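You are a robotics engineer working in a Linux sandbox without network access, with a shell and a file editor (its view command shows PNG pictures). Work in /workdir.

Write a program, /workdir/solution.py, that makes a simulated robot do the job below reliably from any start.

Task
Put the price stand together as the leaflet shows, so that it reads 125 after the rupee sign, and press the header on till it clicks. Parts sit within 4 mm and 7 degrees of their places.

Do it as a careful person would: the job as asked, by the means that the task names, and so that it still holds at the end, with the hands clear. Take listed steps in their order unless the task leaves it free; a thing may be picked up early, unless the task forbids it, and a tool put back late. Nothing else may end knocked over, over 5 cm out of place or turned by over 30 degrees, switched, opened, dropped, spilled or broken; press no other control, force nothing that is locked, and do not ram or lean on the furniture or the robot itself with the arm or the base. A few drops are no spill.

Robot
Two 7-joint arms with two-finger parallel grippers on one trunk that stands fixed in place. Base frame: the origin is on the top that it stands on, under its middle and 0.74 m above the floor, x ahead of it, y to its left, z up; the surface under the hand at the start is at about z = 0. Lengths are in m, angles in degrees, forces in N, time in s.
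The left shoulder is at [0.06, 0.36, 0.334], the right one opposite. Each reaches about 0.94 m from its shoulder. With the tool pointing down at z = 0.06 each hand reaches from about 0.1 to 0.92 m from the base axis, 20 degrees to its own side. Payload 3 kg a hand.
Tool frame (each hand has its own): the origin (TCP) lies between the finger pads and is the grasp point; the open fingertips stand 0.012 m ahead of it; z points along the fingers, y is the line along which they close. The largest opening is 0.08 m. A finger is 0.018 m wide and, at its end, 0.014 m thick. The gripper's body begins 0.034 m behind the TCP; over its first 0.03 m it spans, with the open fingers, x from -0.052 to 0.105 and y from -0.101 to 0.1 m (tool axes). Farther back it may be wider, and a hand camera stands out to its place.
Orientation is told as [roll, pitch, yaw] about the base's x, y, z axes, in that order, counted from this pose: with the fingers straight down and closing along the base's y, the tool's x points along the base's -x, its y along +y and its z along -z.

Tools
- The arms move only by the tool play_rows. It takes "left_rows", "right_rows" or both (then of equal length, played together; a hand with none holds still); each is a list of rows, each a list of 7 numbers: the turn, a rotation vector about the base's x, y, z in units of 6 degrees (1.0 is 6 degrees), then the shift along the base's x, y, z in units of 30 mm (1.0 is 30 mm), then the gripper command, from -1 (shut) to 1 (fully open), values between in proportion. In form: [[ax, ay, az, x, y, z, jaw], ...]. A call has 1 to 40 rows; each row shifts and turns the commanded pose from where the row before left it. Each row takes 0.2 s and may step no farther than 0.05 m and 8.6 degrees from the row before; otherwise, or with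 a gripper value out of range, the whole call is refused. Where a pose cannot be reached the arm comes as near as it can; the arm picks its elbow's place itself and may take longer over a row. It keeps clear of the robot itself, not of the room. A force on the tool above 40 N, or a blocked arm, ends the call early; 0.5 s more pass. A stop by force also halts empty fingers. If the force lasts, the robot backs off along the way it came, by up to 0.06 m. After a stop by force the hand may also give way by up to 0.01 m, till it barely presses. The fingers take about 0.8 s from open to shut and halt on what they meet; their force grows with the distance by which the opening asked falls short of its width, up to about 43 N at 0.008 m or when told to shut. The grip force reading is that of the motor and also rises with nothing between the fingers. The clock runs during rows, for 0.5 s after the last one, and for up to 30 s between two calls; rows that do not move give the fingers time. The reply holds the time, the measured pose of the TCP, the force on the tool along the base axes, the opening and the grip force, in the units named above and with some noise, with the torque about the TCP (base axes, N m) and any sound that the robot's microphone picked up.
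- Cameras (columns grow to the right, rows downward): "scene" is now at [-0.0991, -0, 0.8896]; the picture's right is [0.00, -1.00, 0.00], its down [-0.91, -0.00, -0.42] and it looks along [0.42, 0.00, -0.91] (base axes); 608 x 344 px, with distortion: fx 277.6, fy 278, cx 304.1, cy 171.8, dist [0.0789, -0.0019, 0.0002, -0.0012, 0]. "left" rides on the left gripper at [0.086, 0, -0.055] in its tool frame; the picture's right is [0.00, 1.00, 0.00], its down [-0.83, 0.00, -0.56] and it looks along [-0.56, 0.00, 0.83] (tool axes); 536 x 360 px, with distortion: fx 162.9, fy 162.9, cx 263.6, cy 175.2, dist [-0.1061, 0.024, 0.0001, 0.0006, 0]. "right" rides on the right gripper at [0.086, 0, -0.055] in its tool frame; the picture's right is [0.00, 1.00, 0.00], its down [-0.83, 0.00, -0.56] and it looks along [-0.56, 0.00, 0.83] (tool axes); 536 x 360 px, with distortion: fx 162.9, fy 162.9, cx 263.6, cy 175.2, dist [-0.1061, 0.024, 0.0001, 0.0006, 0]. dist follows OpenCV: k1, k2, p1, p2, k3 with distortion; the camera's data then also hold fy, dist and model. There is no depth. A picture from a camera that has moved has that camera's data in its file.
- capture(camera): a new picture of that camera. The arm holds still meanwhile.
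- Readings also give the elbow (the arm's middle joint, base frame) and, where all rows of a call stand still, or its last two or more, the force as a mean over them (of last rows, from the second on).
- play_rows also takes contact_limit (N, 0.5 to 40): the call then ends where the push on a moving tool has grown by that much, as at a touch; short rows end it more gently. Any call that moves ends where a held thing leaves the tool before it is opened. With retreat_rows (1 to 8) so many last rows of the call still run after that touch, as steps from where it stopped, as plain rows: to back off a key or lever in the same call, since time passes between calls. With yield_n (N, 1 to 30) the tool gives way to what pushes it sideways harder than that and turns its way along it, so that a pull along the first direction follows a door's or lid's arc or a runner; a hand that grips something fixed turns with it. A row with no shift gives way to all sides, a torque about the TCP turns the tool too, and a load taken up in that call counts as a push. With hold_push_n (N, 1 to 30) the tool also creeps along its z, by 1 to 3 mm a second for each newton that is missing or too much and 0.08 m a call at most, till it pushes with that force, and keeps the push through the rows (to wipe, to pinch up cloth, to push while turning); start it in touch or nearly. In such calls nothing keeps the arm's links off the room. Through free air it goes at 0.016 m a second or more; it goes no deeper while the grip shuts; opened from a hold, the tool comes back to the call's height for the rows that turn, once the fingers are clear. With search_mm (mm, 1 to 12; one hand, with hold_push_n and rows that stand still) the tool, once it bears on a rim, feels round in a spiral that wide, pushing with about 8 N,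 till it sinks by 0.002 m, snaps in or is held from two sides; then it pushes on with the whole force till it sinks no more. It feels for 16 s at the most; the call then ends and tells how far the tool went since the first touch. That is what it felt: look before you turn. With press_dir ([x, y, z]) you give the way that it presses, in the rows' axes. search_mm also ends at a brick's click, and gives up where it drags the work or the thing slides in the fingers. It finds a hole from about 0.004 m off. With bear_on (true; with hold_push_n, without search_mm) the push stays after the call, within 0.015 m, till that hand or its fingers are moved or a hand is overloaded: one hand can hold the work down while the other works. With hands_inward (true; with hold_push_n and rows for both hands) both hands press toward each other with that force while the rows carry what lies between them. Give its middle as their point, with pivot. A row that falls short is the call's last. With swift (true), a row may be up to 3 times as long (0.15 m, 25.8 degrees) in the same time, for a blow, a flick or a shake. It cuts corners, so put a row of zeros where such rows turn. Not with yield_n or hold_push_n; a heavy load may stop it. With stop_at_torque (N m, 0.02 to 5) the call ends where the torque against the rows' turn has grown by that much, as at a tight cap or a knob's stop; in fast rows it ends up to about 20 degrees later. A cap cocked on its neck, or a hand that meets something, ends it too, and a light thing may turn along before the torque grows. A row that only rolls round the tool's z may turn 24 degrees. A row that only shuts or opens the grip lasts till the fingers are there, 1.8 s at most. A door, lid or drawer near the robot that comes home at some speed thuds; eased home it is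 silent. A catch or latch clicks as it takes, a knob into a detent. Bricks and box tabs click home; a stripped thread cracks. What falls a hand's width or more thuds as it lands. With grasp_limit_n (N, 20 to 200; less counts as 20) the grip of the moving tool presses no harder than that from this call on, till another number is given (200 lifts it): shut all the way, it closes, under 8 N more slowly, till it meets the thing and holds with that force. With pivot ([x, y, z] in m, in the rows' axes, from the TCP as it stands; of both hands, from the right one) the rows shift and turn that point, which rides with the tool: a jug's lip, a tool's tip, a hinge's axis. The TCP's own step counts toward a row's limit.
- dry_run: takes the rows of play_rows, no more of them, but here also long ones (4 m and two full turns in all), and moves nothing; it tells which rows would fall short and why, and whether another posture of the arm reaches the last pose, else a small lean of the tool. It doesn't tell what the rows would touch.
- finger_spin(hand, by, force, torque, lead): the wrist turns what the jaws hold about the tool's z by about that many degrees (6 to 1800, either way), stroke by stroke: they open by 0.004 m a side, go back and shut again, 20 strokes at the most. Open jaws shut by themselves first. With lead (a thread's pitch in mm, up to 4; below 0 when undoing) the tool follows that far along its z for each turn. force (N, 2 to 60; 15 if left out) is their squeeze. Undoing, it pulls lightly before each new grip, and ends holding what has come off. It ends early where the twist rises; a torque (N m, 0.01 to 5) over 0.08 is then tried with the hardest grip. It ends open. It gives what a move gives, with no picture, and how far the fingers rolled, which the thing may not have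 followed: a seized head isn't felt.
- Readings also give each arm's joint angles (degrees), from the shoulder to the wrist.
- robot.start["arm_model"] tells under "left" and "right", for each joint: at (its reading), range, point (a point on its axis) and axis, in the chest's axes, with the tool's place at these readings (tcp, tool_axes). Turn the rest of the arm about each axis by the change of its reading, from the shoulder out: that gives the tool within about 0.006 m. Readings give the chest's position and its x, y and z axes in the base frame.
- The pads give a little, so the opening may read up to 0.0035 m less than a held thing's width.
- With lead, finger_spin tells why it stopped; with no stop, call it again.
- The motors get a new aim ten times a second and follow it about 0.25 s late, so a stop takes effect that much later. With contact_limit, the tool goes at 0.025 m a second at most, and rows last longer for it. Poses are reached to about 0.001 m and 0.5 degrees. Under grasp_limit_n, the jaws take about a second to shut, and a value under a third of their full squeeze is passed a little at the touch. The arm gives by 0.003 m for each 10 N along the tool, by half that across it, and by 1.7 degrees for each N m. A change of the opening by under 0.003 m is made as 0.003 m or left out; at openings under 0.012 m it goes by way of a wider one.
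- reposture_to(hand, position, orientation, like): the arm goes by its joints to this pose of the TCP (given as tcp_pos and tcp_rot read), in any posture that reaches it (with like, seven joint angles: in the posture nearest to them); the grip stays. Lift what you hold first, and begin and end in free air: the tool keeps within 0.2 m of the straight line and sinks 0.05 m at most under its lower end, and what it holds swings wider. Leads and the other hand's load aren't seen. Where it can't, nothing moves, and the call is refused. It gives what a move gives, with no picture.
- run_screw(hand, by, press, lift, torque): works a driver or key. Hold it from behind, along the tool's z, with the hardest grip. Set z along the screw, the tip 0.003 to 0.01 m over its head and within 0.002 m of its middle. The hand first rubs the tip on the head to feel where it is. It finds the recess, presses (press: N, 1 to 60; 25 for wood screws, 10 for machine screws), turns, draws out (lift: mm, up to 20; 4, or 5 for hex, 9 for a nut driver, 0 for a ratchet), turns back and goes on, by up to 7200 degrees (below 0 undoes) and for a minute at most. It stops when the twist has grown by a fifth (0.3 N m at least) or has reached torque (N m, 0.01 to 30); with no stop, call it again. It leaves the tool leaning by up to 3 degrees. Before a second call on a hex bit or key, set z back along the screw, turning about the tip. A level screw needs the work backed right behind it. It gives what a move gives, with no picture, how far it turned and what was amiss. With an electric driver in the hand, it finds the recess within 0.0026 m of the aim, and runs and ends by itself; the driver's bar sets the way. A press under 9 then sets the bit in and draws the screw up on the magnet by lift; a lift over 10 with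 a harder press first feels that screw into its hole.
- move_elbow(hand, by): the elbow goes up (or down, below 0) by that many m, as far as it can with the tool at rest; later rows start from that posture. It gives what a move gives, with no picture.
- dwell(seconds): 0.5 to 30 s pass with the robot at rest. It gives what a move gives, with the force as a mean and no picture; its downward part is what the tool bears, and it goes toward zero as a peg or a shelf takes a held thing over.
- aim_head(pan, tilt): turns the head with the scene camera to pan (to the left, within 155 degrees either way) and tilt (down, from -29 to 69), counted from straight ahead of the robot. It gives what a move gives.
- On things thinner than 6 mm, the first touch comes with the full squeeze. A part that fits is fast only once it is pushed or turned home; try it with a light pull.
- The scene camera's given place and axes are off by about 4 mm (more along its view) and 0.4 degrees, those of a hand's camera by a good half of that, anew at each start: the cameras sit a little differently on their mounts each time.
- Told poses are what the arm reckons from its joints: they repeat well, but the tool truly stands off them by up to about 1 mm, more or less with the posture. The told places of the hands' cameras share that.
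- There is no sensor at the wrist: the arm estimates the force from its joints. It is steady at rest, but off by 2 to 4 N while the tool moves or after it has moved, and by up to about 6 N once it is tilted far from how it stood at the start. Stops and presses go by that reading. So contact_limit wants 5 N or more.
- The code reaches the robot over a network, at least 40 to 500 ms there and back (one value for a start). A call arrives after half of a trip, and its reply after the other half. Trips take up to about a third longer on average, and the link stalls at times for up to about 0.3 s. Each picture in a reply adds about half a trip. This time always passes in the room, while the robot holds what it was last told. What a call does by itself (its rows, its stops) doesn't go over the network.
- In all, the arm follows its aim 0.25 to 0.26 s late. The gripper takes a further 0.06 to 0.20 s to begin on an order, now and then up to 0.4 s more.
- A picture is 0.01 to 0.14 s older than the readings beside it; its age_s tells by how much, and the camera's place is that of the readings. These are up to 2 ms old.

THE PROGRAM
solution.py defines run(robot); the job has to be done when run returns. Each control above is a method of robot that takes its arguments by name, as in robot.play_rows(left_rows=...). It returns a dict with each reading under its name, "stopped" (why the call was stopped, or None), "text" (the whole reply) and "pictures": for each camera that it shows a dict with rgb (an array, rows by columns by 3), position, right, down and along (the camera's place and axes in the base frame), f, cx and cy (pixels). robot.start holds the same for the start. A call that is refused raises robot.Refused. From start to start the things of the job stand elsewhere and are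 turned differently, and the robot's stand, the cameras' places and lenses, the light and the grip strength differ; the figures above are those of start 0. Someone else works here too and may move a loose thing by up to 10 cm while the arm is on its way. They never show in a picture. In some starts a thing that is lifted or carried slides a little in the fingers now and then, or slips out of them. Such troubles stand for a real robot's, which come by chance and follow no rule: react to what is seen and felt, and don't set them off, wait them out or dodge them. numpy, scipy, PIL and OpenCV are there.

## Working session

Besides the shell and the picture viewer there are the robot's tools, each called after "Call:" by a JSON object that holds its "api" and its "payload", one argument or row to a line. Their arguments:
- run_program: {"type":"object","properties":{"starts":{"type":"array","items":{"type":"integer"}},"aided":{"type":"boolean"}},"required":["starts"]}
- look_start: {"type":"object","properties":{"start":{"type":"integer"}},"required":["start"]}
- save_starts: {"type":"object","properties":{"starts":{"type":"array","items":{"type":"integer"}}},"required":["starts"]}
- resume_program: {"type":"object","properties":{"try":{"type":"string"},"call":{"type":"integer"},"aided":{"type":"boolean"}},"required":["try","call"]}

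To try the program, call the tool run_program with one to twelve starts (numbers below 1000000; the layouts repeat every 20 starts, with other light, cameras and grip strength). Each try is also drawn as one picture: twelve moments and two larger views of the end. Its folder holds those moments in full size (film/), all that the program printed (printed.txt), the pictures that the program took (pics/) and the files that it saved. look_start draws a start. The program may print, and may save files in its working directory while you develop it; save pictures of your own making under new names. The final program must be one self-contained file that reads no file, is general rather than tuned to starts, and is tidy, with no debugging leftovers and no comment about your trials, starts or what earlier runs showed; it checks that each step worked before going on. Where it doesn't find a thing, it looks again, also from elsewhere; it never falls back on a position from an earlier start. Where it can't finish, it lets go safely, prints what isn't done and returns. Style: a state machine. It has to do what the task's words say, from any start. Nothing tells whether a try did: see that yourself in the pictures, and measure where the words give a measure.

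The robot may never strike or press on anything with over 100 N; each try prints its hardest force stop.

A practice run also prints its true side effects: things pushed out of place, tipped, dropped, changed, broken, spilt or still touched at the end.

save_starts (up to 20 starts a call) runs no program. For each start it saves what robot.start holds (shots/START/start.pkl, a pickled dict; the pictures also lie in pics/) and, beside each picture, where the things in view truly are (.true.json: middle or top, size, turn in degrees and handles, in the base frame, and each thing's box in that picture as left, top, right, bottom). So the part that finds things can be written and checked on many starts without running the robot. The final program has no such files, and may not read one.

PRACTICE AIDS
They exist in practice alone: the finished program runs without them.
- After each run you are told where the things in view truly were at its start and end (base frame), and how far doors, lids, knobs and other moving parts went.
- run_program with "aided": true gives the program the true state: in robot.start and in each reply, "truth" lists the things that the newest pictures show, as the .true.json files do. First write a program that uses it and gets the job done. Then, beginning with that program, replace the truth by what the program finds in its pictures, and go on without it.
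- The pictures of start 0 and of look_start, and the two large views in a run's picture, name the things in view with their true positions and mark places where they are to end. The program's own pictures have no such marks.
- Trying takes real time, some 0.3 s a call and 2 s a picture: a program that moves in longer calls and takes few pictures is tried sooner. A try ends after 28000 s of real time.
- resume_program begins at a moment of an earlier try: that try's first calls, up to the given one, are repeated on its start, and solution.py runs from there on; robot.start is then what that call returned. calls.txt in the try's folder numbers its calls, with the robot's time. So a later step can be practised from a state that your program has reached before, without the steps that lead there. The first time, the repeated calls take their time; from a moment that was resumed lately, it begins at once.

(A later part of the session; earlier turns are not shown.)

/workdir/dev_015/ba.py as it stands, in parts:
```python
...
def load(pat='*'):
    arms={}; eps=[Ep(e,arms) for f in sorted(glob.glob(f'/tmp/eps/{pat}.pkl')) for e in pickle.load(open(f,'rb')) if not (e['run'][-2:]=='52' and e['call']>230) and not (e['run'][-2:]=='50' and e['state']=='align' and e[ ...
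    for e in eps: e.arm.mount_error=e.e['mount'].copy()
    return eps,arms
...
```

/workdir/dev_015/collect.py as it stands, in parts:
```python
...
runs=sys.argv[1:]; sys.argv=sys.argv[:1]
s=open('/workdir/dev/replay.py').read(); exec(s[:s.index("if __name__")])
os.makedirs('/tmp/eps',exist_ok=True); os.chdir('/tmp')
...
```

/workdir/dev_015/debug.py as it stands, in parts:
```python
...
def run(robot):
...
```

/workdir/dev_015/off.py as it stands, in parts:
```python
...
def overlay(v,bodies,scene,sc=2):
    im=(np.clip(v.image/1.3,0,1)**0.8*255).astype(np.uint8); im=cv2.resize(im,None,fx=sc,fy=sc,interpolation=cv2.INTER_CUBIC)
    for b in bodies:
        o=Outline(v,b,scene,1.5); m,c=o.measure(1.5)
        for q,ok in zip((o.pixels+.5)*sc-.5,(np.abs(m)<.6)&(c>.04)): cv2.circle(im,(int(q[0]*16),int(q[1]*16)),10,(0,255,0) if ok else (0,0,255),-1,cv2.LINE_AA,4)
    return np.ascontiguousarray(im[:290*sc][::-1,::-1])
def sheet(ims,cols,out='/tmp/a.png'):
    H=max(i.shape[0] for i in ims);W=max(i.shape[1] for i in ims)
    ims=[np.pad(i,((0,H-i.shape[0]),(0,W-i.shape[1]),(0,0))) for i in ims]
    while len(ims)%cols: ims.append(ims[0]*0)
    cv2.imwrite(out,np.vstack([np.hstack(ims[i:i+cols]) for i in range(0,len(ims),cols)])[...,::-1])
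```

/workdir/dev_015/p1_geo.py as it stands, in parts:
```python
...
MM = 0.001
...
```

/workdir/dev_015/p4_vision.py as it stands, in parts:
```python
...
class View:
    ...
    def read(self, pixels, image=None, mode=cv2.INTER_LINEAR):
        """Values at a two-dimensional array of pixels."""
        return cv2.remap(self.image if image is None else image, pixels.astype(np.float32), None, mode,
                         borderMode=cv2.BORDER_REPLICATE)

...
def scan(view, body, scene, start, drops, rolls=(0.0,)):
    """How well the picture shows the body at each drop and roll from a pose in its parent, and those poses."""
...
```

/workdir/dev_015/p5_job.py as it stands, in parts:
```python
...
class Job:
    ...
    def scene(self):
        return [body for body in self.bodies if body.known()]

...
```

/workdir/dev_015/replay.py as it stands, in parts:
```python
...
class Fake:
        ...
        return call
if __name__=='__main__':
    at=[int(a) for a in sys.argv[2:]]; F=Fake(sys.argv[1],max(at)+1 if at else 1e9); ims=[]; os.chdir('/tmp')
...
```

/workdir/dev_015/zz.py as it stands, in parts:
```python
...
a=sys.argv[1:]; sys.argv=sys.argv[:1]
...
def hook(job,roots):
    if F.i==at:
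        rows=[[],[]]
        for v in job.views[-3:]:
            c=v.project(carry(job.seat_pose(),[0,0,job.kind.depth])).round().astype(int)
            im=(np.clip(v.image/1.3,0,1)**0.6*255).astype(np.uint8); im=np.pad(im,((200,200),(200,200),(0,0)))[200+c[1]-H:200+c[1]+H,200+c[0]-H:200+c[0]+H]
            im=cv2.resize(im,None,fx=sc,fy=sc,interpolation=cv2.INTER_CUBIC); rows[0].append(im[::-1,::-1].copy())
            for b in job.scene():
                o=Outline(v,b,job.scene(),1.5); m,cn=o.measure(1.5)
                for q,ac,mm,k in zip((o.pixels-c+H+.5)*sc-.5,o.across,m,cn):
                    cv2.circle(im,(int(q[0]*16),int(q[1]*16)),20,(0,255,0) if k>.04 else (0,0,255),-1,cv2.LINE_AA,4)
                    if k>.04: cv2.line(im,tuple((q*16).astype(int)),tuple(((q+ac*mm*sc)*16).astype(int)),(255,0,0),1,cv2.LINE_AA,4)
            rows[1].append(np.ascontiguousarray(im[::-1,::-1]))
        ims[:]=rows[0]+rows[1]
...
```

```bash
cd /workdir && sed -i 's/job.seat_pose()/job.kind.place()/' dev/zz.py && sed -n '/ALIGN/,+12p' runs/015_start75/log.txt | head -24 | sed 's/  */ /g' | cut -c1-220; time python dev/zz.py 015_start75 100 50
```

```text
 88 117.3 ALIGN ['stem'] r h=213.1 F=[ 1.1 -2.2 0.6] w=20.1 
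 90 119.2 track True 2 foot s0.97 T[-0.6 1.9 -0.6]/-0.3/t0 ; stem s0.87 [-0.3 -0.5 0.3 -0.1 0.2 -0.1] T[-0.9 -0.2 0.2]/0.2/t1
 92 121.4 track True 3 foot s0.98 T[-0.4 2. -0.6]/-0.3/t0 ; stem s0.90 [-0.3 -0.5 0.3 -0.1 0.2 -0.1] T[-0.2 0.3 -0.1]/-0.3/t0
 95 124.2 track True 4 foot s0.97 T[-0.5 2. -0.6]/-0.3/t0 ; stem s0.91 [-0.3 -0.6 0.3 -0.1 0.2 -0.1] T[ 0.2 -0.1 -0.3]/-0.4/t0
 95 124.2 INSERT ['stem'] r h=39.4 F=[ 0.1 -2.6 0.2] w=20.1 D [-2.1 0.8 0.2] mount [ 0.04 0.37 -1.85 -0.01 -0.05 0.24]
 99 128.3 home_in True [ 0.24 0.16 1.45 0.2 0.06 -0.08] F [ 0.9 -1.7 0.2]
100 130.6 pushed 6 h=31.55 over mouth -0.25 F [-0.7 -2.7 0.8]
102 132.4 ALIGN ['stem'] r h=52.1 F=[-1.6 -2. 0.3] w=20.1 
104 133.4 track True 2 foot s0.94 T[-0.4 2. -0.5]/-0.2/t0 ; stem s0.89 [-0.2 -0. 0.2 0.1 0.1 -0.1] T[-0.1 0.6 0. ]/-0.3/t0
106 134.8 track True 3 foot s0.97 T[-0.4 2.1 -0.7]/-0.3/t0 ; stem s0.87 [-0.2 -0.1 0.2 0.1 0.1 -0.1] T[-0.7 1.4 -0. ]/-0.3/t0
109 137.6 track True 4 foot s0.96 T[-0.4 2.1 -0.6]/-0.3/t0 ; stem s0.89 [-0.2 -0.2 0.2 0.1 0. -0.1] T[-0.2 -0.1 -0.2]/-0.3/t0
109 137.6 INSERT ['stem'] r h=38.6 F=[ 0.3 -1.8 0.5] w=20.1 D [-1.7 1.3 0.4] mount [-0.23 0.42 -1.84 -0.02 -0.03 0.24]
119 146.8 home_in True [ 0.06 -0.43 1.02 0.1 -0.07 -0.03] F [-0.6 -2.6 -1. ]
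122 150.9 ALIGN ['stem'] r h=51.7 F=[ 0. -3.3 1.9] w=20.1 
124 151.7 track True 2 foot s0.96 T[-0.3 2.1 -0.5]/-0.2/t0 ; stem s0.89 [-0.1 -0. 0.3 0.1 -0. -0. ] T[-0.9 0.4 -0.3]/-0.3/t0
126 153.2 track True 3 foot s0.97 T[-0.4 2.3 -0.5]/-0.3/t0 ; stem s0.87 [-0.1 -0.2 0.3 0.1 0. -0. ] T[-0.6 0.3 0.3]/0.1/t1
129 156.0 track True 4 foot s0.98 T[-0.3 2.4 -0.6]/-0.3/t0 ; stem s0.88 [-0.1 -0.3 0.3 0. -0. -0. ] T[-0.6 0.2 -0.1]/0.1/t0
129 156.0 INSERT ['stem'] r h=39.7 F=[ 1.4 -2.5 1.3] w=20.1 D [-1.5 1.7 0.5] mount [-0.31 0.47 -1.75 -0.02 -0.04 0.26]
133 160.2 home_in True [ 0.12 -0.14 1.46 -0.31 0.12 -0.03] F [ 1.3 -1.9 0.6]
134 162.5 pushed 6 h=30.96 over mouth -0.84 F [ 0.7 -3. -0.3]
136 164.3 ALIGN ['stem'] r h=52.5 F=[ 1.9 -3.8 -0.6] w=20.1 
138 165.1 track True 2 foot s0.95 T[-0.4 2.5 -0.5]/-0.3/t0 ; stem s0.90 [-0.1 -0.3 0.3 -0. -0.1 -0. ] T[-0.4 0.3 -0.1]/-0.2/t0
140 166.6 track True 3 foot s0.96 T[-0.2 2.6 -0.5]/-0.3/t0 ; stem s0.91 [-0.1 -0.2 0.3 -0. 0. -0. ] T[-0.2 -0.2 0.1]/0.7/t0
143 169.4 track True 4 foot s0.96 T[-0.3 2.5 -0.5]/-0.3/t0 ; stem s0.90 [-0.1 -0.3 0.3 -0.1 -0. -0. ] T[0.1 0.6 0.2]/0.6/t0Traceback (most recent call last):
  File "/workdir/dev/zz.py", line 23, in <module>
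    sheet(ims,len(ims)//2)
    ~~~~~^^^^^^^^^^^^^^^^^
  File "<string>", line 8, in sheet
ValueError: max() iterable argument is empty

real	0m8.917s
user	0m10.898s
sys	0m0.155s
```

View /tmp/a.png

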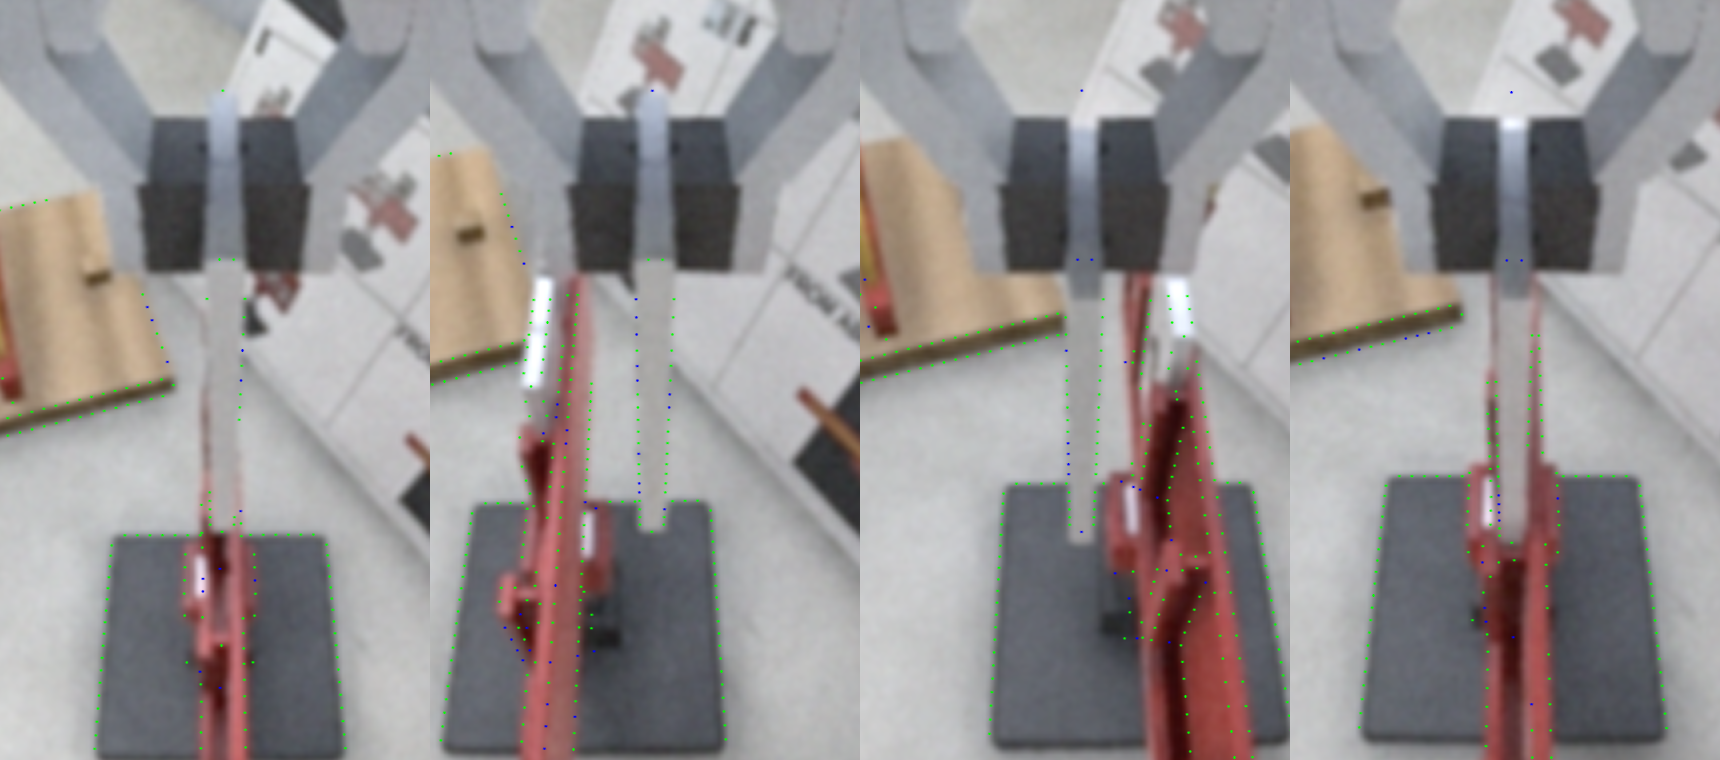

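```bash
cd /workdir && python dev/zz.py 015_start75 95 62 && python -c "
from PIL import Image; print(Image.open('/tmp/a.png').size)"
```

```text
(1488, 992)
```

View /tmp/a.png

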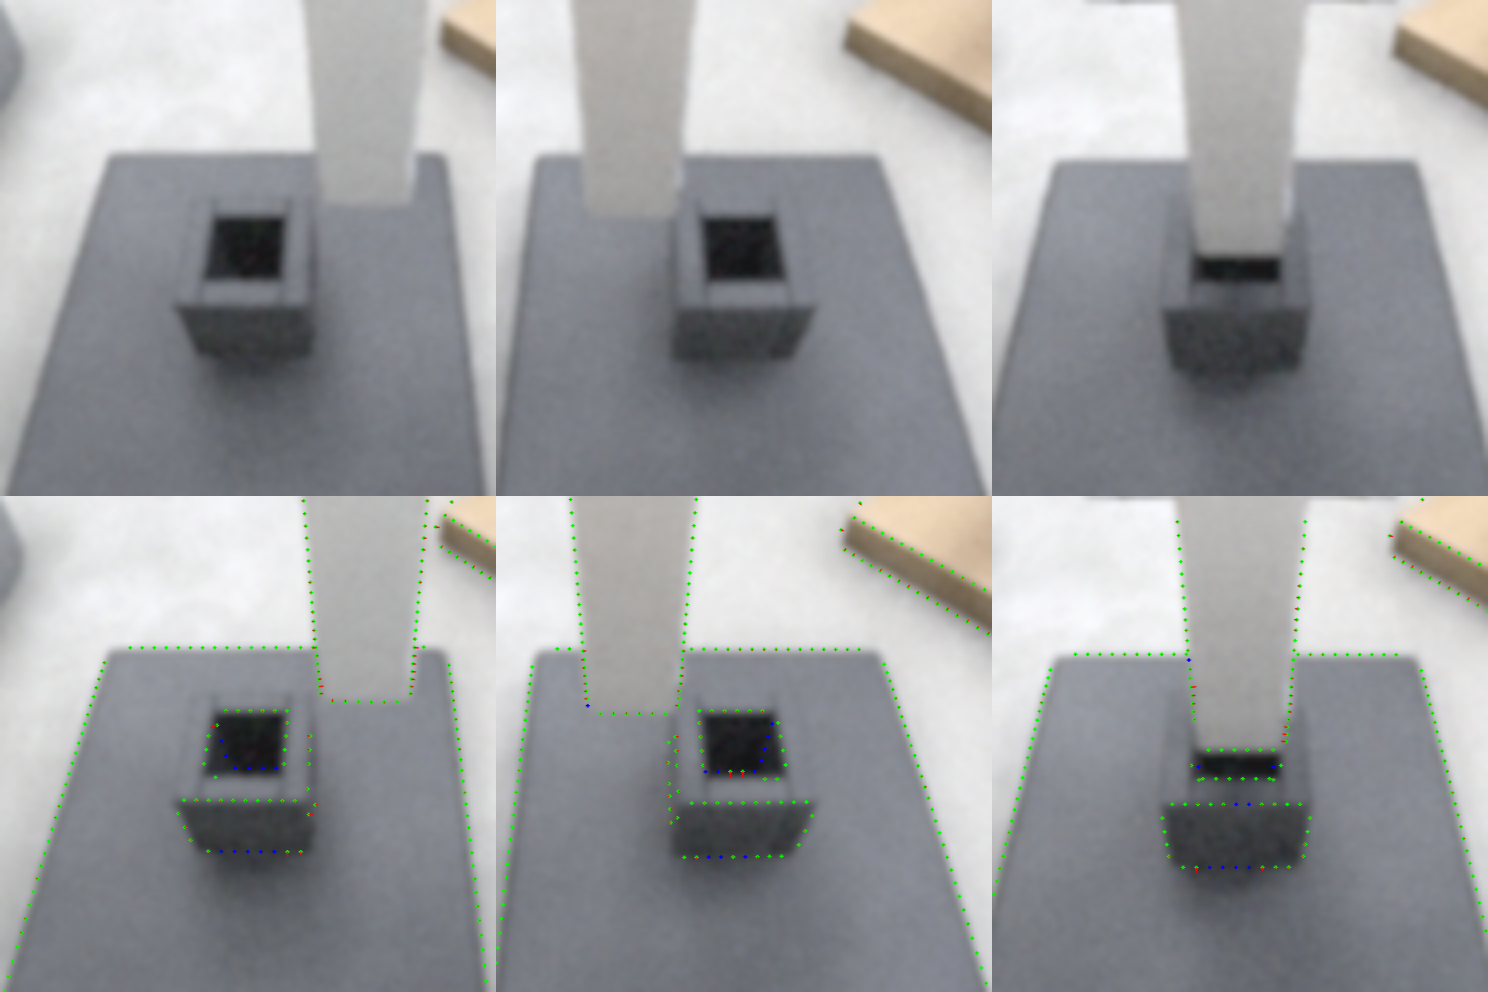

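```bash
cd /workdir; ls runs; grep -l search_mm runs/*/solution.py
```

```text
002_start0
003_start15
004_start15
004_start18
004_start2
005_start4
006_start4
007_start4
008_start18
008_start22
009_start20
009_start27
009_start29
009_start30
009_start31
009_start35
010_start21
011_start21
012_start21
013_start41
013_start42
013_start47
013_start49
013_start50
013_start52
013_start55
013_start58
014_start41
014_start42
014_start47
014_start49
014_start50
014_start52
014_start55
014_start58
015_start62
015_start68
015_start69
015_start70
015_start72
015_start73
015_start75
015_start76
015_start78
015_start79
```

```bash
cd /workdir && awk '$1>=278 && $1<=330' runs/015_start75/log.txt | sed 's/  */ /g' | cut -c1-220; echo; awk '$1>=366 && $1<=440' runs/015_start73/log.txt | sed 's/  */ /g' | cut -c1-220
```

```text
278 297.9 pushed 6 h=32.94 over mouth 1.14 F [-1. -3.1 -0.4]
280 299.5 ALIGN ['stem'] r h=51.8 F=[ 0.4 -2.1 -1.1] w=20.1 
282 300.3 track True 2 foot s0.98 T[-0.6 2.7 -0.8]/-0.2/t0 ; stem s0.92 [-0. -0.1 0.7 -0. -0.1 -0. ] T[-0. 0.3 0.8]/0.4/t0
284 302.0 track True 3 foot s0.98 T[-0.4 2.8 -0.7]/-0.3/t0 ; stem s0.91 [ 0. -0. 0.7 0. -0. 0. ] T[-0.8 0.3 0.8]/-0.1/t1
287 304.9 track True 4 foot s0.98 T[-0.5 2.7 -0.6]/-0.3/t0 ; stem s0.93 [ 0. -0. 0.7 -0. -0.1 0. ] T[-0.1 0.7 0.4]/-0.1/t0
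287 304.9 INSERT ['stem'] r h=38.2 F=[ 0.6 -3.6 -0.2] w=20.1 D [-1.7 1.1 1. ] mount [-0.48 0.58 -1.49 -0.09 -0.03 0.24]
290 308.3 home_in True [-0.17 -0.17 0.42 0.01 0.14 0.1 ] F [ 1.4 -2.8 1.5]
291 310.6 pushed 6 h=30.61 over mouth -1.19 F [-0.3 -2.9 0.7]
293 312.0 !! play_rows {} STOP stopped in row 4 (right hand): the held thing left the tool; the commanded pose is now the measured one
293 312.0 LOST ['stem'] r h=46.2 F=[ 0.9 -1.2 -0.5] w=0.0 
294 313.3 grip 0.036 0.036 F [ 0.9 -1.3 -0.5]
295 314.9 CHECK ['stem'] r 
299 317.3 track True 2 foot s0.97 T[-0.5 2.7 -0.7]/-0.2/t0 ; stem s0.83 [0. 0.2 0. 0.1 0.3 0.2] T[-0.3 2.6 -0.8]/-0.0/t0
299 317.3 track True 2 foot s0.97 T[-0.5 2.7 -0.6]/-0.2/t0 ; stem s0.82 [0. 0.2 0. 0.1 0.3 0.2] T[-0.3 2.6 -0.8]/0.0/t0
299 317.3 seen check stem 0.82 z 14.2
299 317.3 PICK ['stem'] r 
301 319.4 track True 1 foot s0.91 T[-0.8 2.7 -0.4]/-0.3/t0 ; stem s0.56 [ 0. 0. 0. -0.1 0.1 -0.1] T[-0.7 2.7 -0.6]/-0.4/t0
305 322.5 track True 3 foot s0.98 T[-0.4 2.6 -0.5]/-0.3/t0 ; stem s0.75 [-0. 0.2 -0.1 0.2 0. -0.3] T[-0.3 2.7 -0.8]/-0.6/t0
305 322.5 seen take_hold stem 0.75 z 14.2
306 324.1 grip 0.04 0.04 F [ 0.3 -2.4 0. ]
308 327.1 home_in True [-0.47 -0.35 0.44 0.08 0.13 -0.12] F [ 0.4 -2.6 1.2]
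309 328.3 grip 0 0.0201 F [ 0.6 -2.7 -0.6]
309 328.3 PRESS ['stem'] r h=-0.1 F=[ 0.6 -2.7 -0.6] w=20.1 
310 330.2 pushed 20 h=-0.12 over mouth -31.92 F [-0.1 -3.2 -0.4]
310 330.2 RELEASE ['stem'] r h=-0.1 F=[-0.1 -3.2 -0.4] w=20.1 
311 331.2 grip 0.036 0.036 F [ 0.7 -2.5 -1.1]
312 332.6 CHECK ['stem'] r h=40.0 F=[-0.3 -1.9 0.4] w=36.0 
316 335.3 track True 2 foot s0.98 T[-0.2 2.6 -0.6]/-0.2/t0 ; stem s0.79 [ 0.1 0.2 -0.1 0. 0.5 -1.1] T[ 0.3 2.4 -0.8]/-1.4/t0
316 335.3 track True 2 foot s0.98 T[-0.2 2.6 -0.6]/-0.2/t0 ; stem s0.79 [ 0.1 0.2 -0.1 0. 0.5 -1.1] T[ 0.3 2.4 -0.8]/-1.4/t0
316 335.3 seen check stem 0.79 z 14.2
316 335.3 CHOOSE ['frame'] r 
318 337.9 plan r frame c0.3 o0 y90 l0 0>0
318 337.9 PICK ['frame'] r 
320 340.5 track True 1 parts s0.93 T[ 1.1 2.3 -7.6]/-0.1/t0 ; frame s0.51 [-0.5 -0.2 -0. 0. 0.3 -0.3] T[1.2 2.2 0.4]/-0.4/t0
324 343.7 track True 3 parts s0.92 T[ 1.2 2.2 -7.8]/-0.1/t0 ; frame s0.84 [-0.4 -0.3 -0.1 -0. -0. -0.1] T[1.3 2.2 0. ]/-0.2/t0
324 343.7 seen take_hold frame 0.91 z 18.0
325 345.7 grip 0.034 0.0341 F [-0.4 -3. 0.4]
326 347.9 home_in True [ 0.59 0.01 -0.43 -0.09 0.22 -0.15] F [ 2.1 -2.7 -1.2]
327 349.2 grip 0 0.0139 F [ 0.5 -1.4 -0.2]
328 351.0 CARRY ['frame'] r h=-36.4 F=[ 0.6 -1.5 0.8] w=13.9 

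369 499.8 home_in True [ 0.01 -0.12 -0.34 0.16 0.22 -0.28] F [ 1.5 -1. 0. ]
370 501.0 grip 0 0.004 F [ 1.9 -0.9 0. ]
371 502.9 CARRY ['header'] r h=-114.4 F=[ 1.4 -0.9 -2.1] w=4.0 
372 504.0 !! play_rows {} STOP stopped in row 4 (right hand): the held thing left the tool; the commanded pose is now the measured one
372 504.0 LOST ['header'] r h=-23.5 F=[ 0.6 -0.9 -0.8] w=0.0 
373 505.1 grip 0.02 0.02 F [ 0.7 -1.1 0.7]
374 506.7 SURVEY ['header'] r 
383 518.3 track True 4 foot s0.93 T[-0.2 -0.5 -0.5]/-0.2/t0 ; parts s0.95 T[ 1.6 -1.1 -8.2]/-0.4/t0 ; header s0.97 [ 0.1 -1.4 -0.1 0. -0. -0. ] T[ 1.3 -0.7 -0.3]/-0.4/t0 ; frame s0.96 [-0.1 -0.1 0.1 -0.2 0.1 -0.2] T[-0.3
383 518.3 CHOOSE ['header'] r 
384 518.3 plan r header c0.2 o0 y90 l0 0>0
384 518.3 PICK ['header'] r 
386 522.6 track True 1 parts s0.95 T[ 1.2 -0.9 -8.1]/-0.2/t0 ; header s0.92 [ 0.1 -0.5 0. 0. -0.1 -0.1] T[ 1.1 0.4 -0. ]/-0.4/t0
390 525.9 track True 3 parts s0.97 T[ 0.2 -0.7 -7.9]/-0.4/t0 ; header s0.96 [ 0.4 -2.1 -0. 0. -0.1 0. ] T[ 0.2 -1. 0.2]/-0.4/t0
390 525.9 seen take_hold header 0.97 z 18.0
391 527.7 grip 0.024 0.0238 F [2.5 0.3 1.5]
392 530.0 home_in True [-0.16 0.44 -0.12 0.08 0.05 0.11] F [1.3 0. 2.6]
393 531.0 grip 0 0.004 F [0.9 0.2 2.4]
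394 532.6 CARRY ['header'] r h=-114.1 F=[ 1.3 -0.7 -3.2] w=4.0 
397 537.3 SLIDE header [-0. 0. 7.5 0. 0. 0. ] T[-0.6 -0.6 -7.2]/-0.2/t0
397 537.3 track True 1 foot s0.90 T[ 0.3 -0.7 -0.1]/-0.2/t0 ; header s0.68 [ 0.1 0.5 2.4 0. -0.3 -0.1] T[-0.2 -0.4 -4.9]/-0.3/t0 ; frame s0.00 [0. 0. 0. 0. 0. 0.] T[ 0.3 -0.7 0.2]/-0.2/t0
397 537.3 ALIGN ['header'] r h=86.9 F=[1.2 0.2 0.5] w=4.0 
399 538.8 track True 2 foot s0.94 T[ 0. -0.5 -0.4]/-0.2/t0 ; header s0.88 [ 0.1 0.7 4.2 0. -0.3 -0.1] T[-0. -0.9 -3.2]/-0.1/t0 ; frame s0.91 [-0.1 -0. -0.1 0. 0.2 0. ] T[-0.5 -0.5 -0.3]/-0.2/t0
401 540.6 track True 3 foot s0.96 T[-0.2 -0.7 -0.4]/-0.3/t0 ; header s0.86 [ 0.2 0.9 5.6 0. -0.2 -0.1] T[ 0.4 -0.6 -1.9]/-0.3/t0 ; frame s0.91 [-0. -0. -0.1 -0.1 0. 0. ] T[-0.5 -0.7 -0.3]/-0.2/t0
404 543.9 SLIDE header [ 0.9 0.3 4.6 -0.2 0. -0.1] T[-0.7 -0.7 -6.1]/-0.2/t0
404 543.9 track True 1 foot s0.91 T[-0.3 -0.6 -0.3]/-0.2/t0 ; header s0.76 [ 0. 0.5 2.5 0. -0.2 -0.1] T[-0.2 -0.5 -3.7]/-0.3/t0 ; frame s0.55 [ 0. 0. 0. -0. 0. 0.4] T[-0.1 -0.8 -0.1]/0.6/t0
405 545.8 ALIGN ['header'] r h=40.3 F=[ 1. 0.4 -2.5] w=4.0 
407 546.6 track True 2 foot s0.94 T[-0.2 -0.5 -0.7]/-0.2/t0 ; header s0.86 [ 0.1 0.8 4.2 0. -0.1 -0.1] T[-0.2 -0.6 -1.2]/-0.2/t0 ; frame s0.92 [-0.1 0. -0.1 0.2 0.1 0.1] T[-0.5 -0.5 -0.5]/-0.1/t0
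409 548.3 track True 3 foot s0.96 T[-0.5 -0.4 -0.8]/-0.2/t0 ; header s0.90 [ 0.1 0.8 4.8 0.1 -0.1 -0.1] T[ 0.2 -0.8 -1.1]/0.1/t0 ; frame s0.93 [ 0. 0. -0.1 0.2 -0.1 0. ] T[-0.6 -0.4 -0.7]/-0.2/t0
412 551.6 SLIDE header [ 0.8 0.2 4.3 -0.1 0.1 -0.1] T[-1.2 -1.2 -6. ]/-0.1/t0
412 551.6 track True 1 foot s0.92 T[-0.6 -0.7 -0.5]/-0.1/t0 ; header s0.81 [ 0. 0.4 2.4 0. -0.2 -0.1] T[-0.9 -0.9 -3.7]/-0.2/t0 ; frame s0.50 [-0. -0. -0. -0. -0.2 -1. ] T[-0.9 -0.3 -0.2]/-2.2/t0
413 553.5 ALIGN ['header'] r h=40.2 F=[-0.1 -0.3 -1.8] w=4.0 
415 554.3 track True 2 foot s0.95 T[-0.5 -0.6 -0.7]/-0.2/t0 ; header s0.83 [ 0.1 0.6 3.7 0. -0.1 -0.1] T[-0.8 -0.4 -1.5]/-0.4/t0 ; frame s0.69 [ 0. -0.1 -0.1 -0.5 -0.6 -0.6] T[-1.6 0.2 -0.7]/-1.3/t0
417 556.2 track True 3 foot s0.97 T[-0.5 -0.7 -0.7]/-0.2/t0 ; header s0.95 [ 0.1 0.7 4.2 0.1 -0.1 -0.1] T[-0.5 0.1 -1.1]/-0.4/t1 ; frame s0.75 [-0. -0.1 -0.1 -0.2 -0.1 0. ] T[-0.8 -0.6 -0.7]/-0.1/t0
420 559.3 track True 4 foot s0.98 T[-0.6 -0.7 -0.6]/-0.2/t0 ; header s0.96 [ 0.1 0.8 4.5 -0. -0.1 -0.1] T[ 0.1 -0.8 -1.6]/0.1/t0 ; frame s0.77 [-0.1 -0. -0.1 -0.2 0.2 -0. ] T[-0.9 -0.6 -0.6]/-0.2/t0
420 559.3 INSERT ['header'] r h=27.9 F=[ 1.9 -0.5 2.1] w=4.0 D [ 0.6 -0.8 -1.1] mount [ 0.88 -0.79 0.37 -0.17 -0.08 -0.16]
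423 563.2 home_in True [ 0.03 0.23 -0.51 -0.16 -0.03 -0.15] F [ 1. -0.3 0.9]
424 567.4 pushed 6 h=0.49 over mouth -19.51 F [1.4 0.1 1.8]
424 567.4 PRESS ['header'] r h=0.5 F=[1.4 0.1 1.8] w=4.0 
425 570.8 !! play_rows {'contact_limit': 25} STOP heard: snap | stopped in row 14 (right hand): touch
425 570.8 pushed 25 h=-0.61 over mouth -20.61 F [2.4 1.4 1.7]
425 570.8 RELEASE ['header'] r h=-0.6 F=[2.4 1.4 1.7] w=4.0 
426 571.9 grip 0.02 0.02 F [2.3 1.4 0.1]
427 573.5 CHECK ['header'] r h=39.3 F=[ 1.6 -0.5 -1.5] w=20.0 
431 576.3 track True 2 foot s0.89 T[-0.5 -0.4 -0.4]/-0.2/t0 ; header s0.94 [-0. -0.1 0. 0.1 -0.2 -0.3] T[-0.8 -0.3 -0.2]/-0.5/t0 ; frame s0.94 [-0.1 -0. -0.1 -0.1 0.1 0. ] T[-0.7 -0.3 -0.3]/-0.2/t0
431 576.3 track True 2 foot s0.89 T[-0.5 -0.4 -0.4]/-0.2/t0 ; header s0.93 [-0. -0.1 0. 0.1 -0.2 -0.3] T[-0.8 -0.3 -0.2]/-0.5/t0 ; frame s0.94 [-0.1 -0. -0.1 -0.1 0.1 -0. ] T[-0.7 -0.3 -0.3]/-0.2/t0
431 576.3 seen check header 0.93 z 78.0
431 576.3 FINISH [] r 
437 583.4 track True 2 foot s0.95 T[-0.1 0.4 -0.5]/-0.1/t0
437 583.4 sign rupee [0.46 0.94]
437 583.4 sign 1 [0.44 0.96]
437 583.4 sign 2 [0.57 0.96]
437 583.4 sign 5 [0.58 0.95]
438 585.5 END cpu 598
```

```bash
cd /workdir && cat > /tmp/hs.py <<'E'
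import sys
a=sys.argv[1:]; sys.argv=sys.argv[:1]
s=open('/workdir/dev/replay.py').read(); exec(s[:s.index("if __name__")])
at=[int(x) for x in a[1:]]; F=Fake(a[0],max(at)+1); ims=[]; os.chdir('/tmp')
f0=Job.follow_slide
def fs(j):
    if F.i in at:
        v=j.views[-1]; ims.append(overlay(v,j.scene(),j.load(),3)[:,3*268-280:3*268+280])
        sc,seats=scan(v,j.part,j.scene(),j.gripped,np.arange(-2,34,1)*MM); print(F.i,(sc*100).round().astype(int))
    f0(j)
Job.follow_slide=fs
try: run(F)
except Done: pass
sheet(ims,len(ims))
E
python /tmp/hs.py 015_start73 397 399 404
```

```text
CRASH ValueError: <__main__.Body object at 0x7f3aa7dd4c30> is not in listTraceback (most recent call last):
  File "/tmp/hs.py", line 14, in <module>
    sheet(ims,len(ims))
    ~~~~~^^^^^^^^^^^^^^
  File "<string>", line 8, in sheet
ValueError: max() iterable argument is empty
```

View /tmp/a.png

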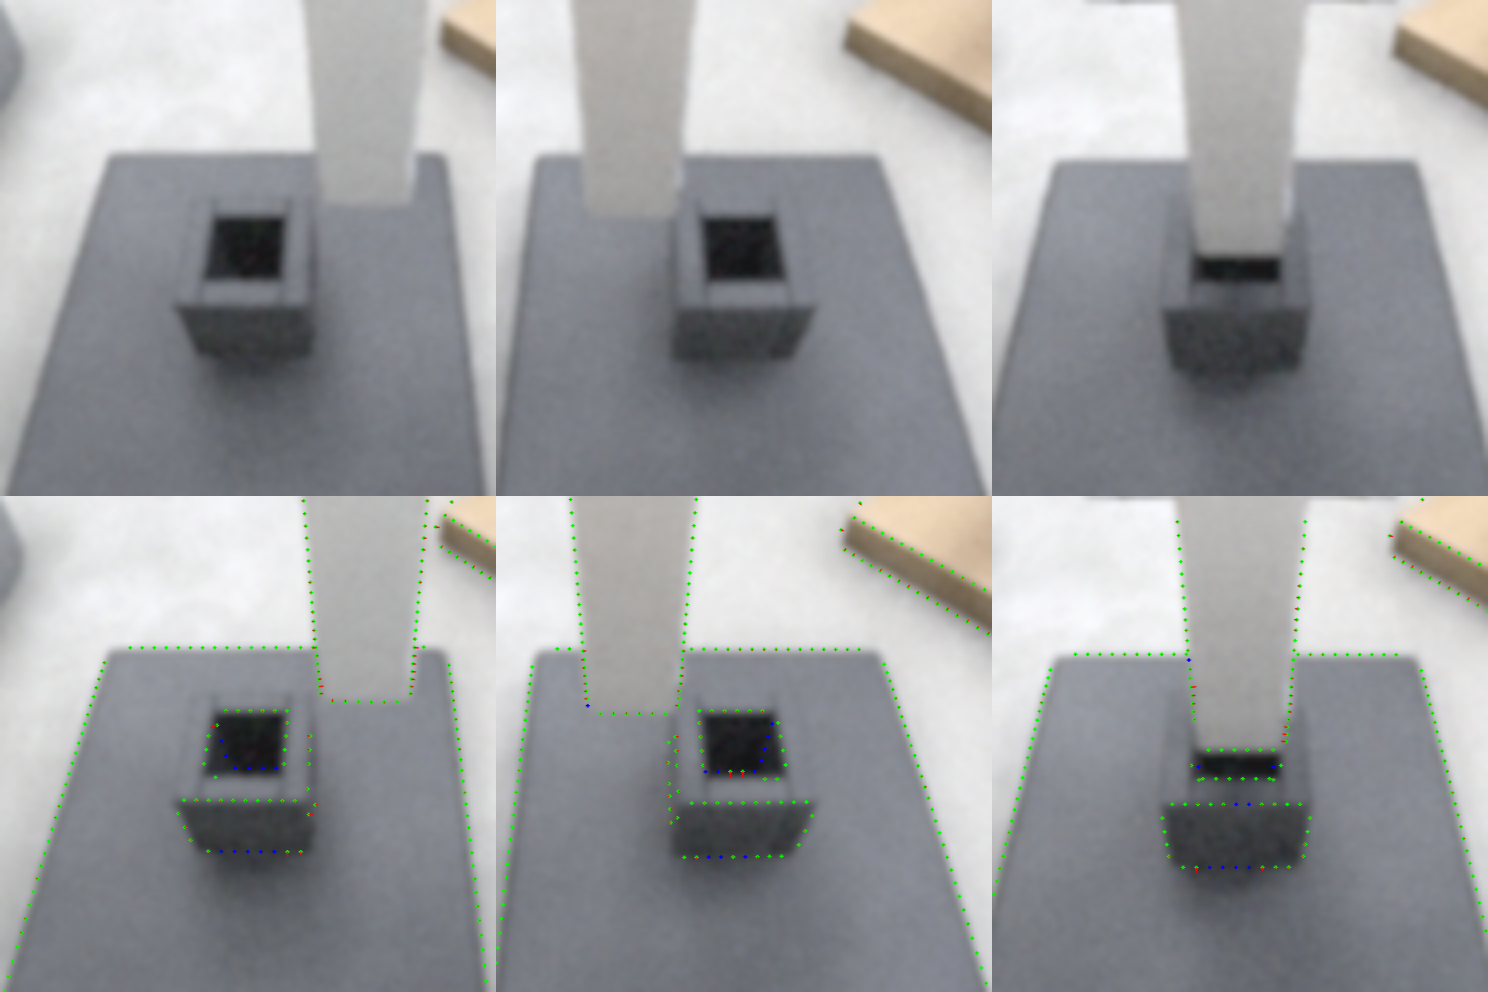

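```bash
cd /workdir && sed -n '/def overlay/,$p' dev/off.py; sed -i 's/overlay(v,j.scene(),j.load(),3)/overlay(v,j.load(),j.scene(),3)/' /tmp/hs.py; rm /tmp/a.png; python /tmp/hs.py 015_start73 397 399 404
```

```text
def overlay(v,bodies,scene,sc=2):
    im=(np.clip(v.image/1.3,0,1)**0.8*255).astype(np.uint8); im=cv2.resize(im,None,fx=sc,fy=sc,interpolation=cv2.INTER_CUBIC)
    for b in bodies:
        o=Outline(v,b,scene,1.5); m,c=o.measure(1.5)
        for q,ok in zip((o.pixels+.5)*sc-.5,(np.abs(m)<.6)&(c>.04)): cv2.circle(im,(int(q[0]*16),int(q[1]*16)),10,(0,255,0) if ok else (0,0,255),-1,cv2.LINE_AA,4)
    return np.ascontiguousarray(im[:290*sc][::-1,::-1])
def sheet(ims,cols,out='/tmp/a.png'):
    H=max(i.shape[0] for i in ims);W=max(i.shape[1] for i in ims)
    ims=[np.pad(i,((0,H-i.shape[0]),(0,W-i.shape[1]),(0,0))) for i in ims]
    while len(ims)%cols: ims.append(ims[0]*0)
    cv2.imwrite(out,np.vstack([np.hstack(ims[i:i+cols]) for i in range(0,len(ims),cols)])[...,::-1])
397 [60 61 63 63 65 70 75 80 82 83 83 82 81 79 77 73 69 66 64 61 58 55 51 49 48 48 49 49 49 49 50 50 51 52 51 51]
399 [62 63 64 65 68 72 78 81 83 84 84 83 82 79 76 72 68 65 61 57 54 51 48 48 48 49 49 49 50 50 50 50 50 50 50 50]
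404 [63 64 65 67 70 73 79 82 84 84 83 81 79 77 73 70 67 65 62 58 55 51 48 48 48 49 49 49 49 49 49 50 50 49 49 50]
```

View /tmp/a.png

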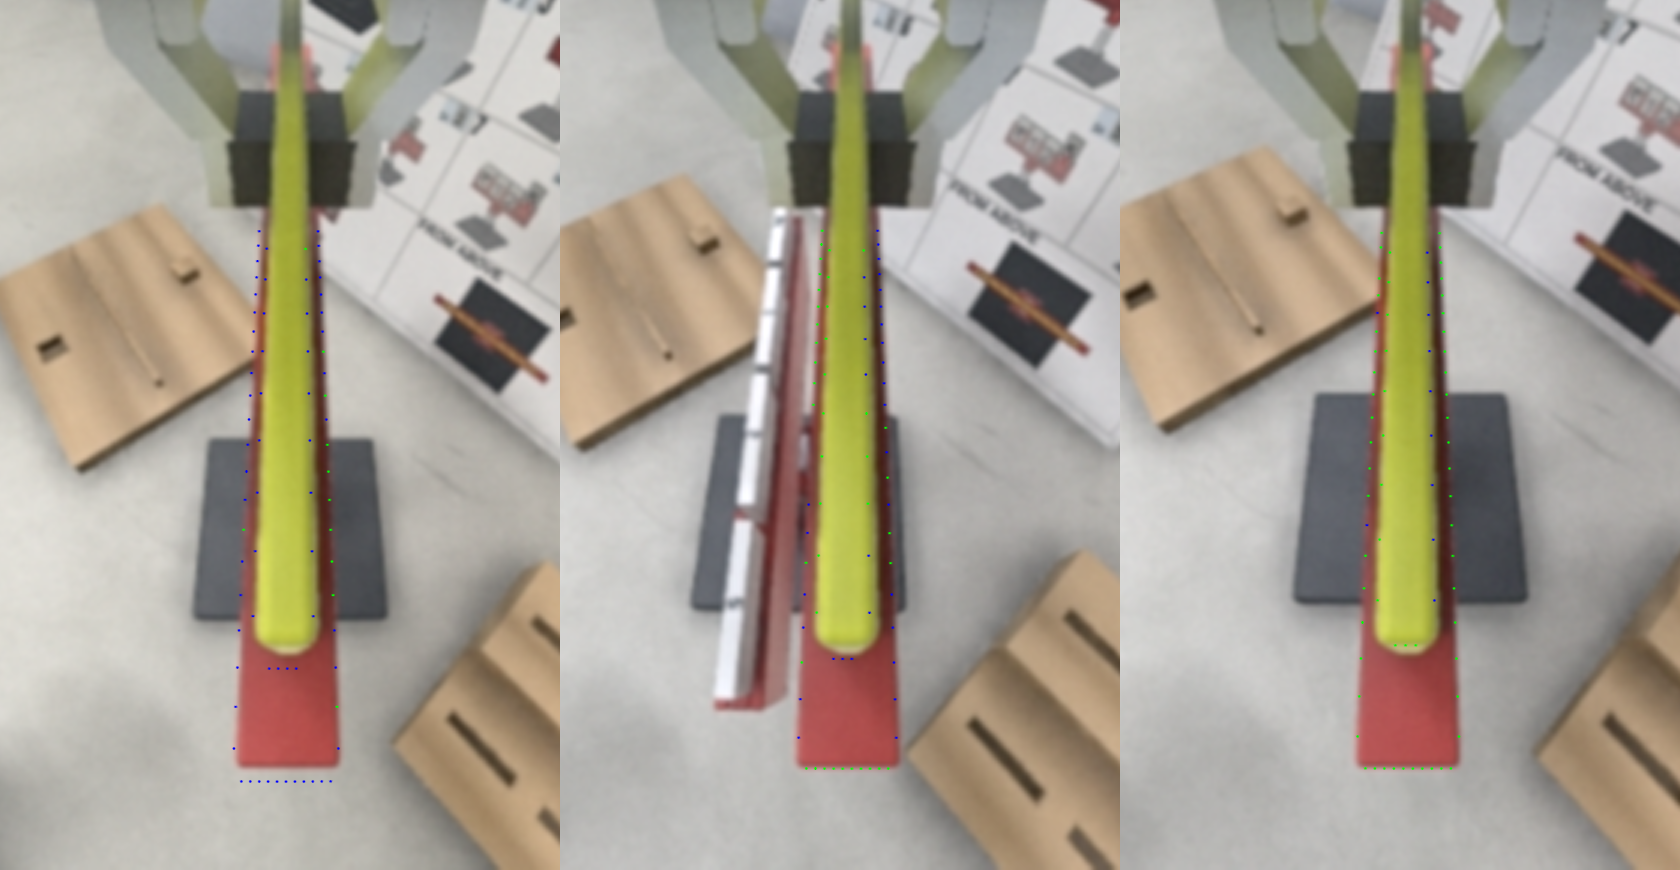

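```bash
cd /workdir && sed -n 95,103p runs/015_start75/calls.txt | cut -c1-150; cat > solution.py <<'E'
def run(robot):
    print(robot.start['right_tcp_pos'])
    r=robot.play_rows(right_rows=[[0,0,0,0,0,0,-1]]*3,hold_push_n=10,search_mm=3,press_dir=[0,0,-1])
    print([l for l in r['text'].split('\n') if not l.startswith(('left','chest','head','truth','right_j','right_e'))])
E
```

```text
95 124.3 s capture
96 125.8 s play_rows
97 126.7 s play_rows
98 127.5 s play_rows
99 128.3 s play_rows
100 130.6 s play_rows
101 130.7 s capture
102 132.4 s play_rows
103 133.4 s play_rows
```

Call:
{"api": "resume_program", "payload": {
  "try": "015_start75",
  "call": 99,
  "aided": true
}}

```text
start 75: the program ran to its end; ended at 135 s after 1 calls; force stops 0; side effects: stand stem is still touched; picture: runs/016_start75/film.png
truly, at the start (base frame, m): price stand foot middle [0.198, 0.027, 0.023], turned -49.0 degrees; square stem middle [0.159, 0.281, 0.049], turned -96.0 degrees; price frame middle [0.291, 0.267, 0.057], turned -96.0 degrees; rupee sign tile middle [0.182, -0.207, 0.043], turned -88.0 degrees; figure one tile middle [0.254, -0.269, 0.065], turned -88.0 degrees; figure two tile middle [0.25, -0.141, 0.065], turned -88.0 degrees; figure five tile middle [0.18, -0.143, 0.043], turned -88.0 degrees; offer header middle [0.216, 0.274, 0.053], turned -96.0 degrees; figure three tile middle [0.252, -0.205, 0.065], turned -88.0 degrees; tile holder middle [0.217, -0.206, 0.02], turned -88.0 degrees; figure seven tile middle [0.184, -0.271, 0.043], turned -88.0 degrees; price stand leaflet middle [0.485, 0.057, 0.133], turned -97.0 degrees
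truly, at the end (base frame, m): price stand foot middle [0.198, 0.027, 0.023], turned -49.0 degrees; square stem middle [0.198, 0.027, 0.057], turned -139.0 degrees; price frame middle [0.33, 0.264, 0.057], turned -96.0 degrees; rupee sign tile middle [0.182, -0.207, 0.043], turned -88.0 degrees; figure five tile middle [0.18, -0.143, 0.043], turned -88.0 degrees; offer header middle [0.257, 0.275, 0.053], turned -96.0 degrees; tile holder middle [0.217, -0.206, 0.02], turned -88.0 degrees; parts holder middle [0.266, 0.271, 0.017], turned -96.0 degrees; price stand leaflet middle [0.485, 0.057, 0.133], turned -97.0 degrees; figure seven tile middle [0.184, -0.271, 0.043], turned -88.0 degrees
[0.1972, 0.0297, 0.1228]
['t: 134.7', 'right_tcp_pos: [0.1976, 0.0282, 0.0872]', 'right_tcp_rot: [0.2, -8.1, 130.8]', 'right_contact_force: [-0.5, -3.4, -0.2]', 'right_mean force: [0.14, -4.57, 5.1]', 'right_moment: [0.44, 0.07, -0.02]', 'right_width: 0.0201', 'right_grasp_force: 43.1', "right joints allow a turn about the tool's z of: [210.0, -190.0]", 'the right tool went since the first touch: [-0.0001, -0.0011, -0.0308]', 'stopped in row 3 (right hand): it sank and bears again, or is held from two sides; the commanded pose is now the measured one']
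```

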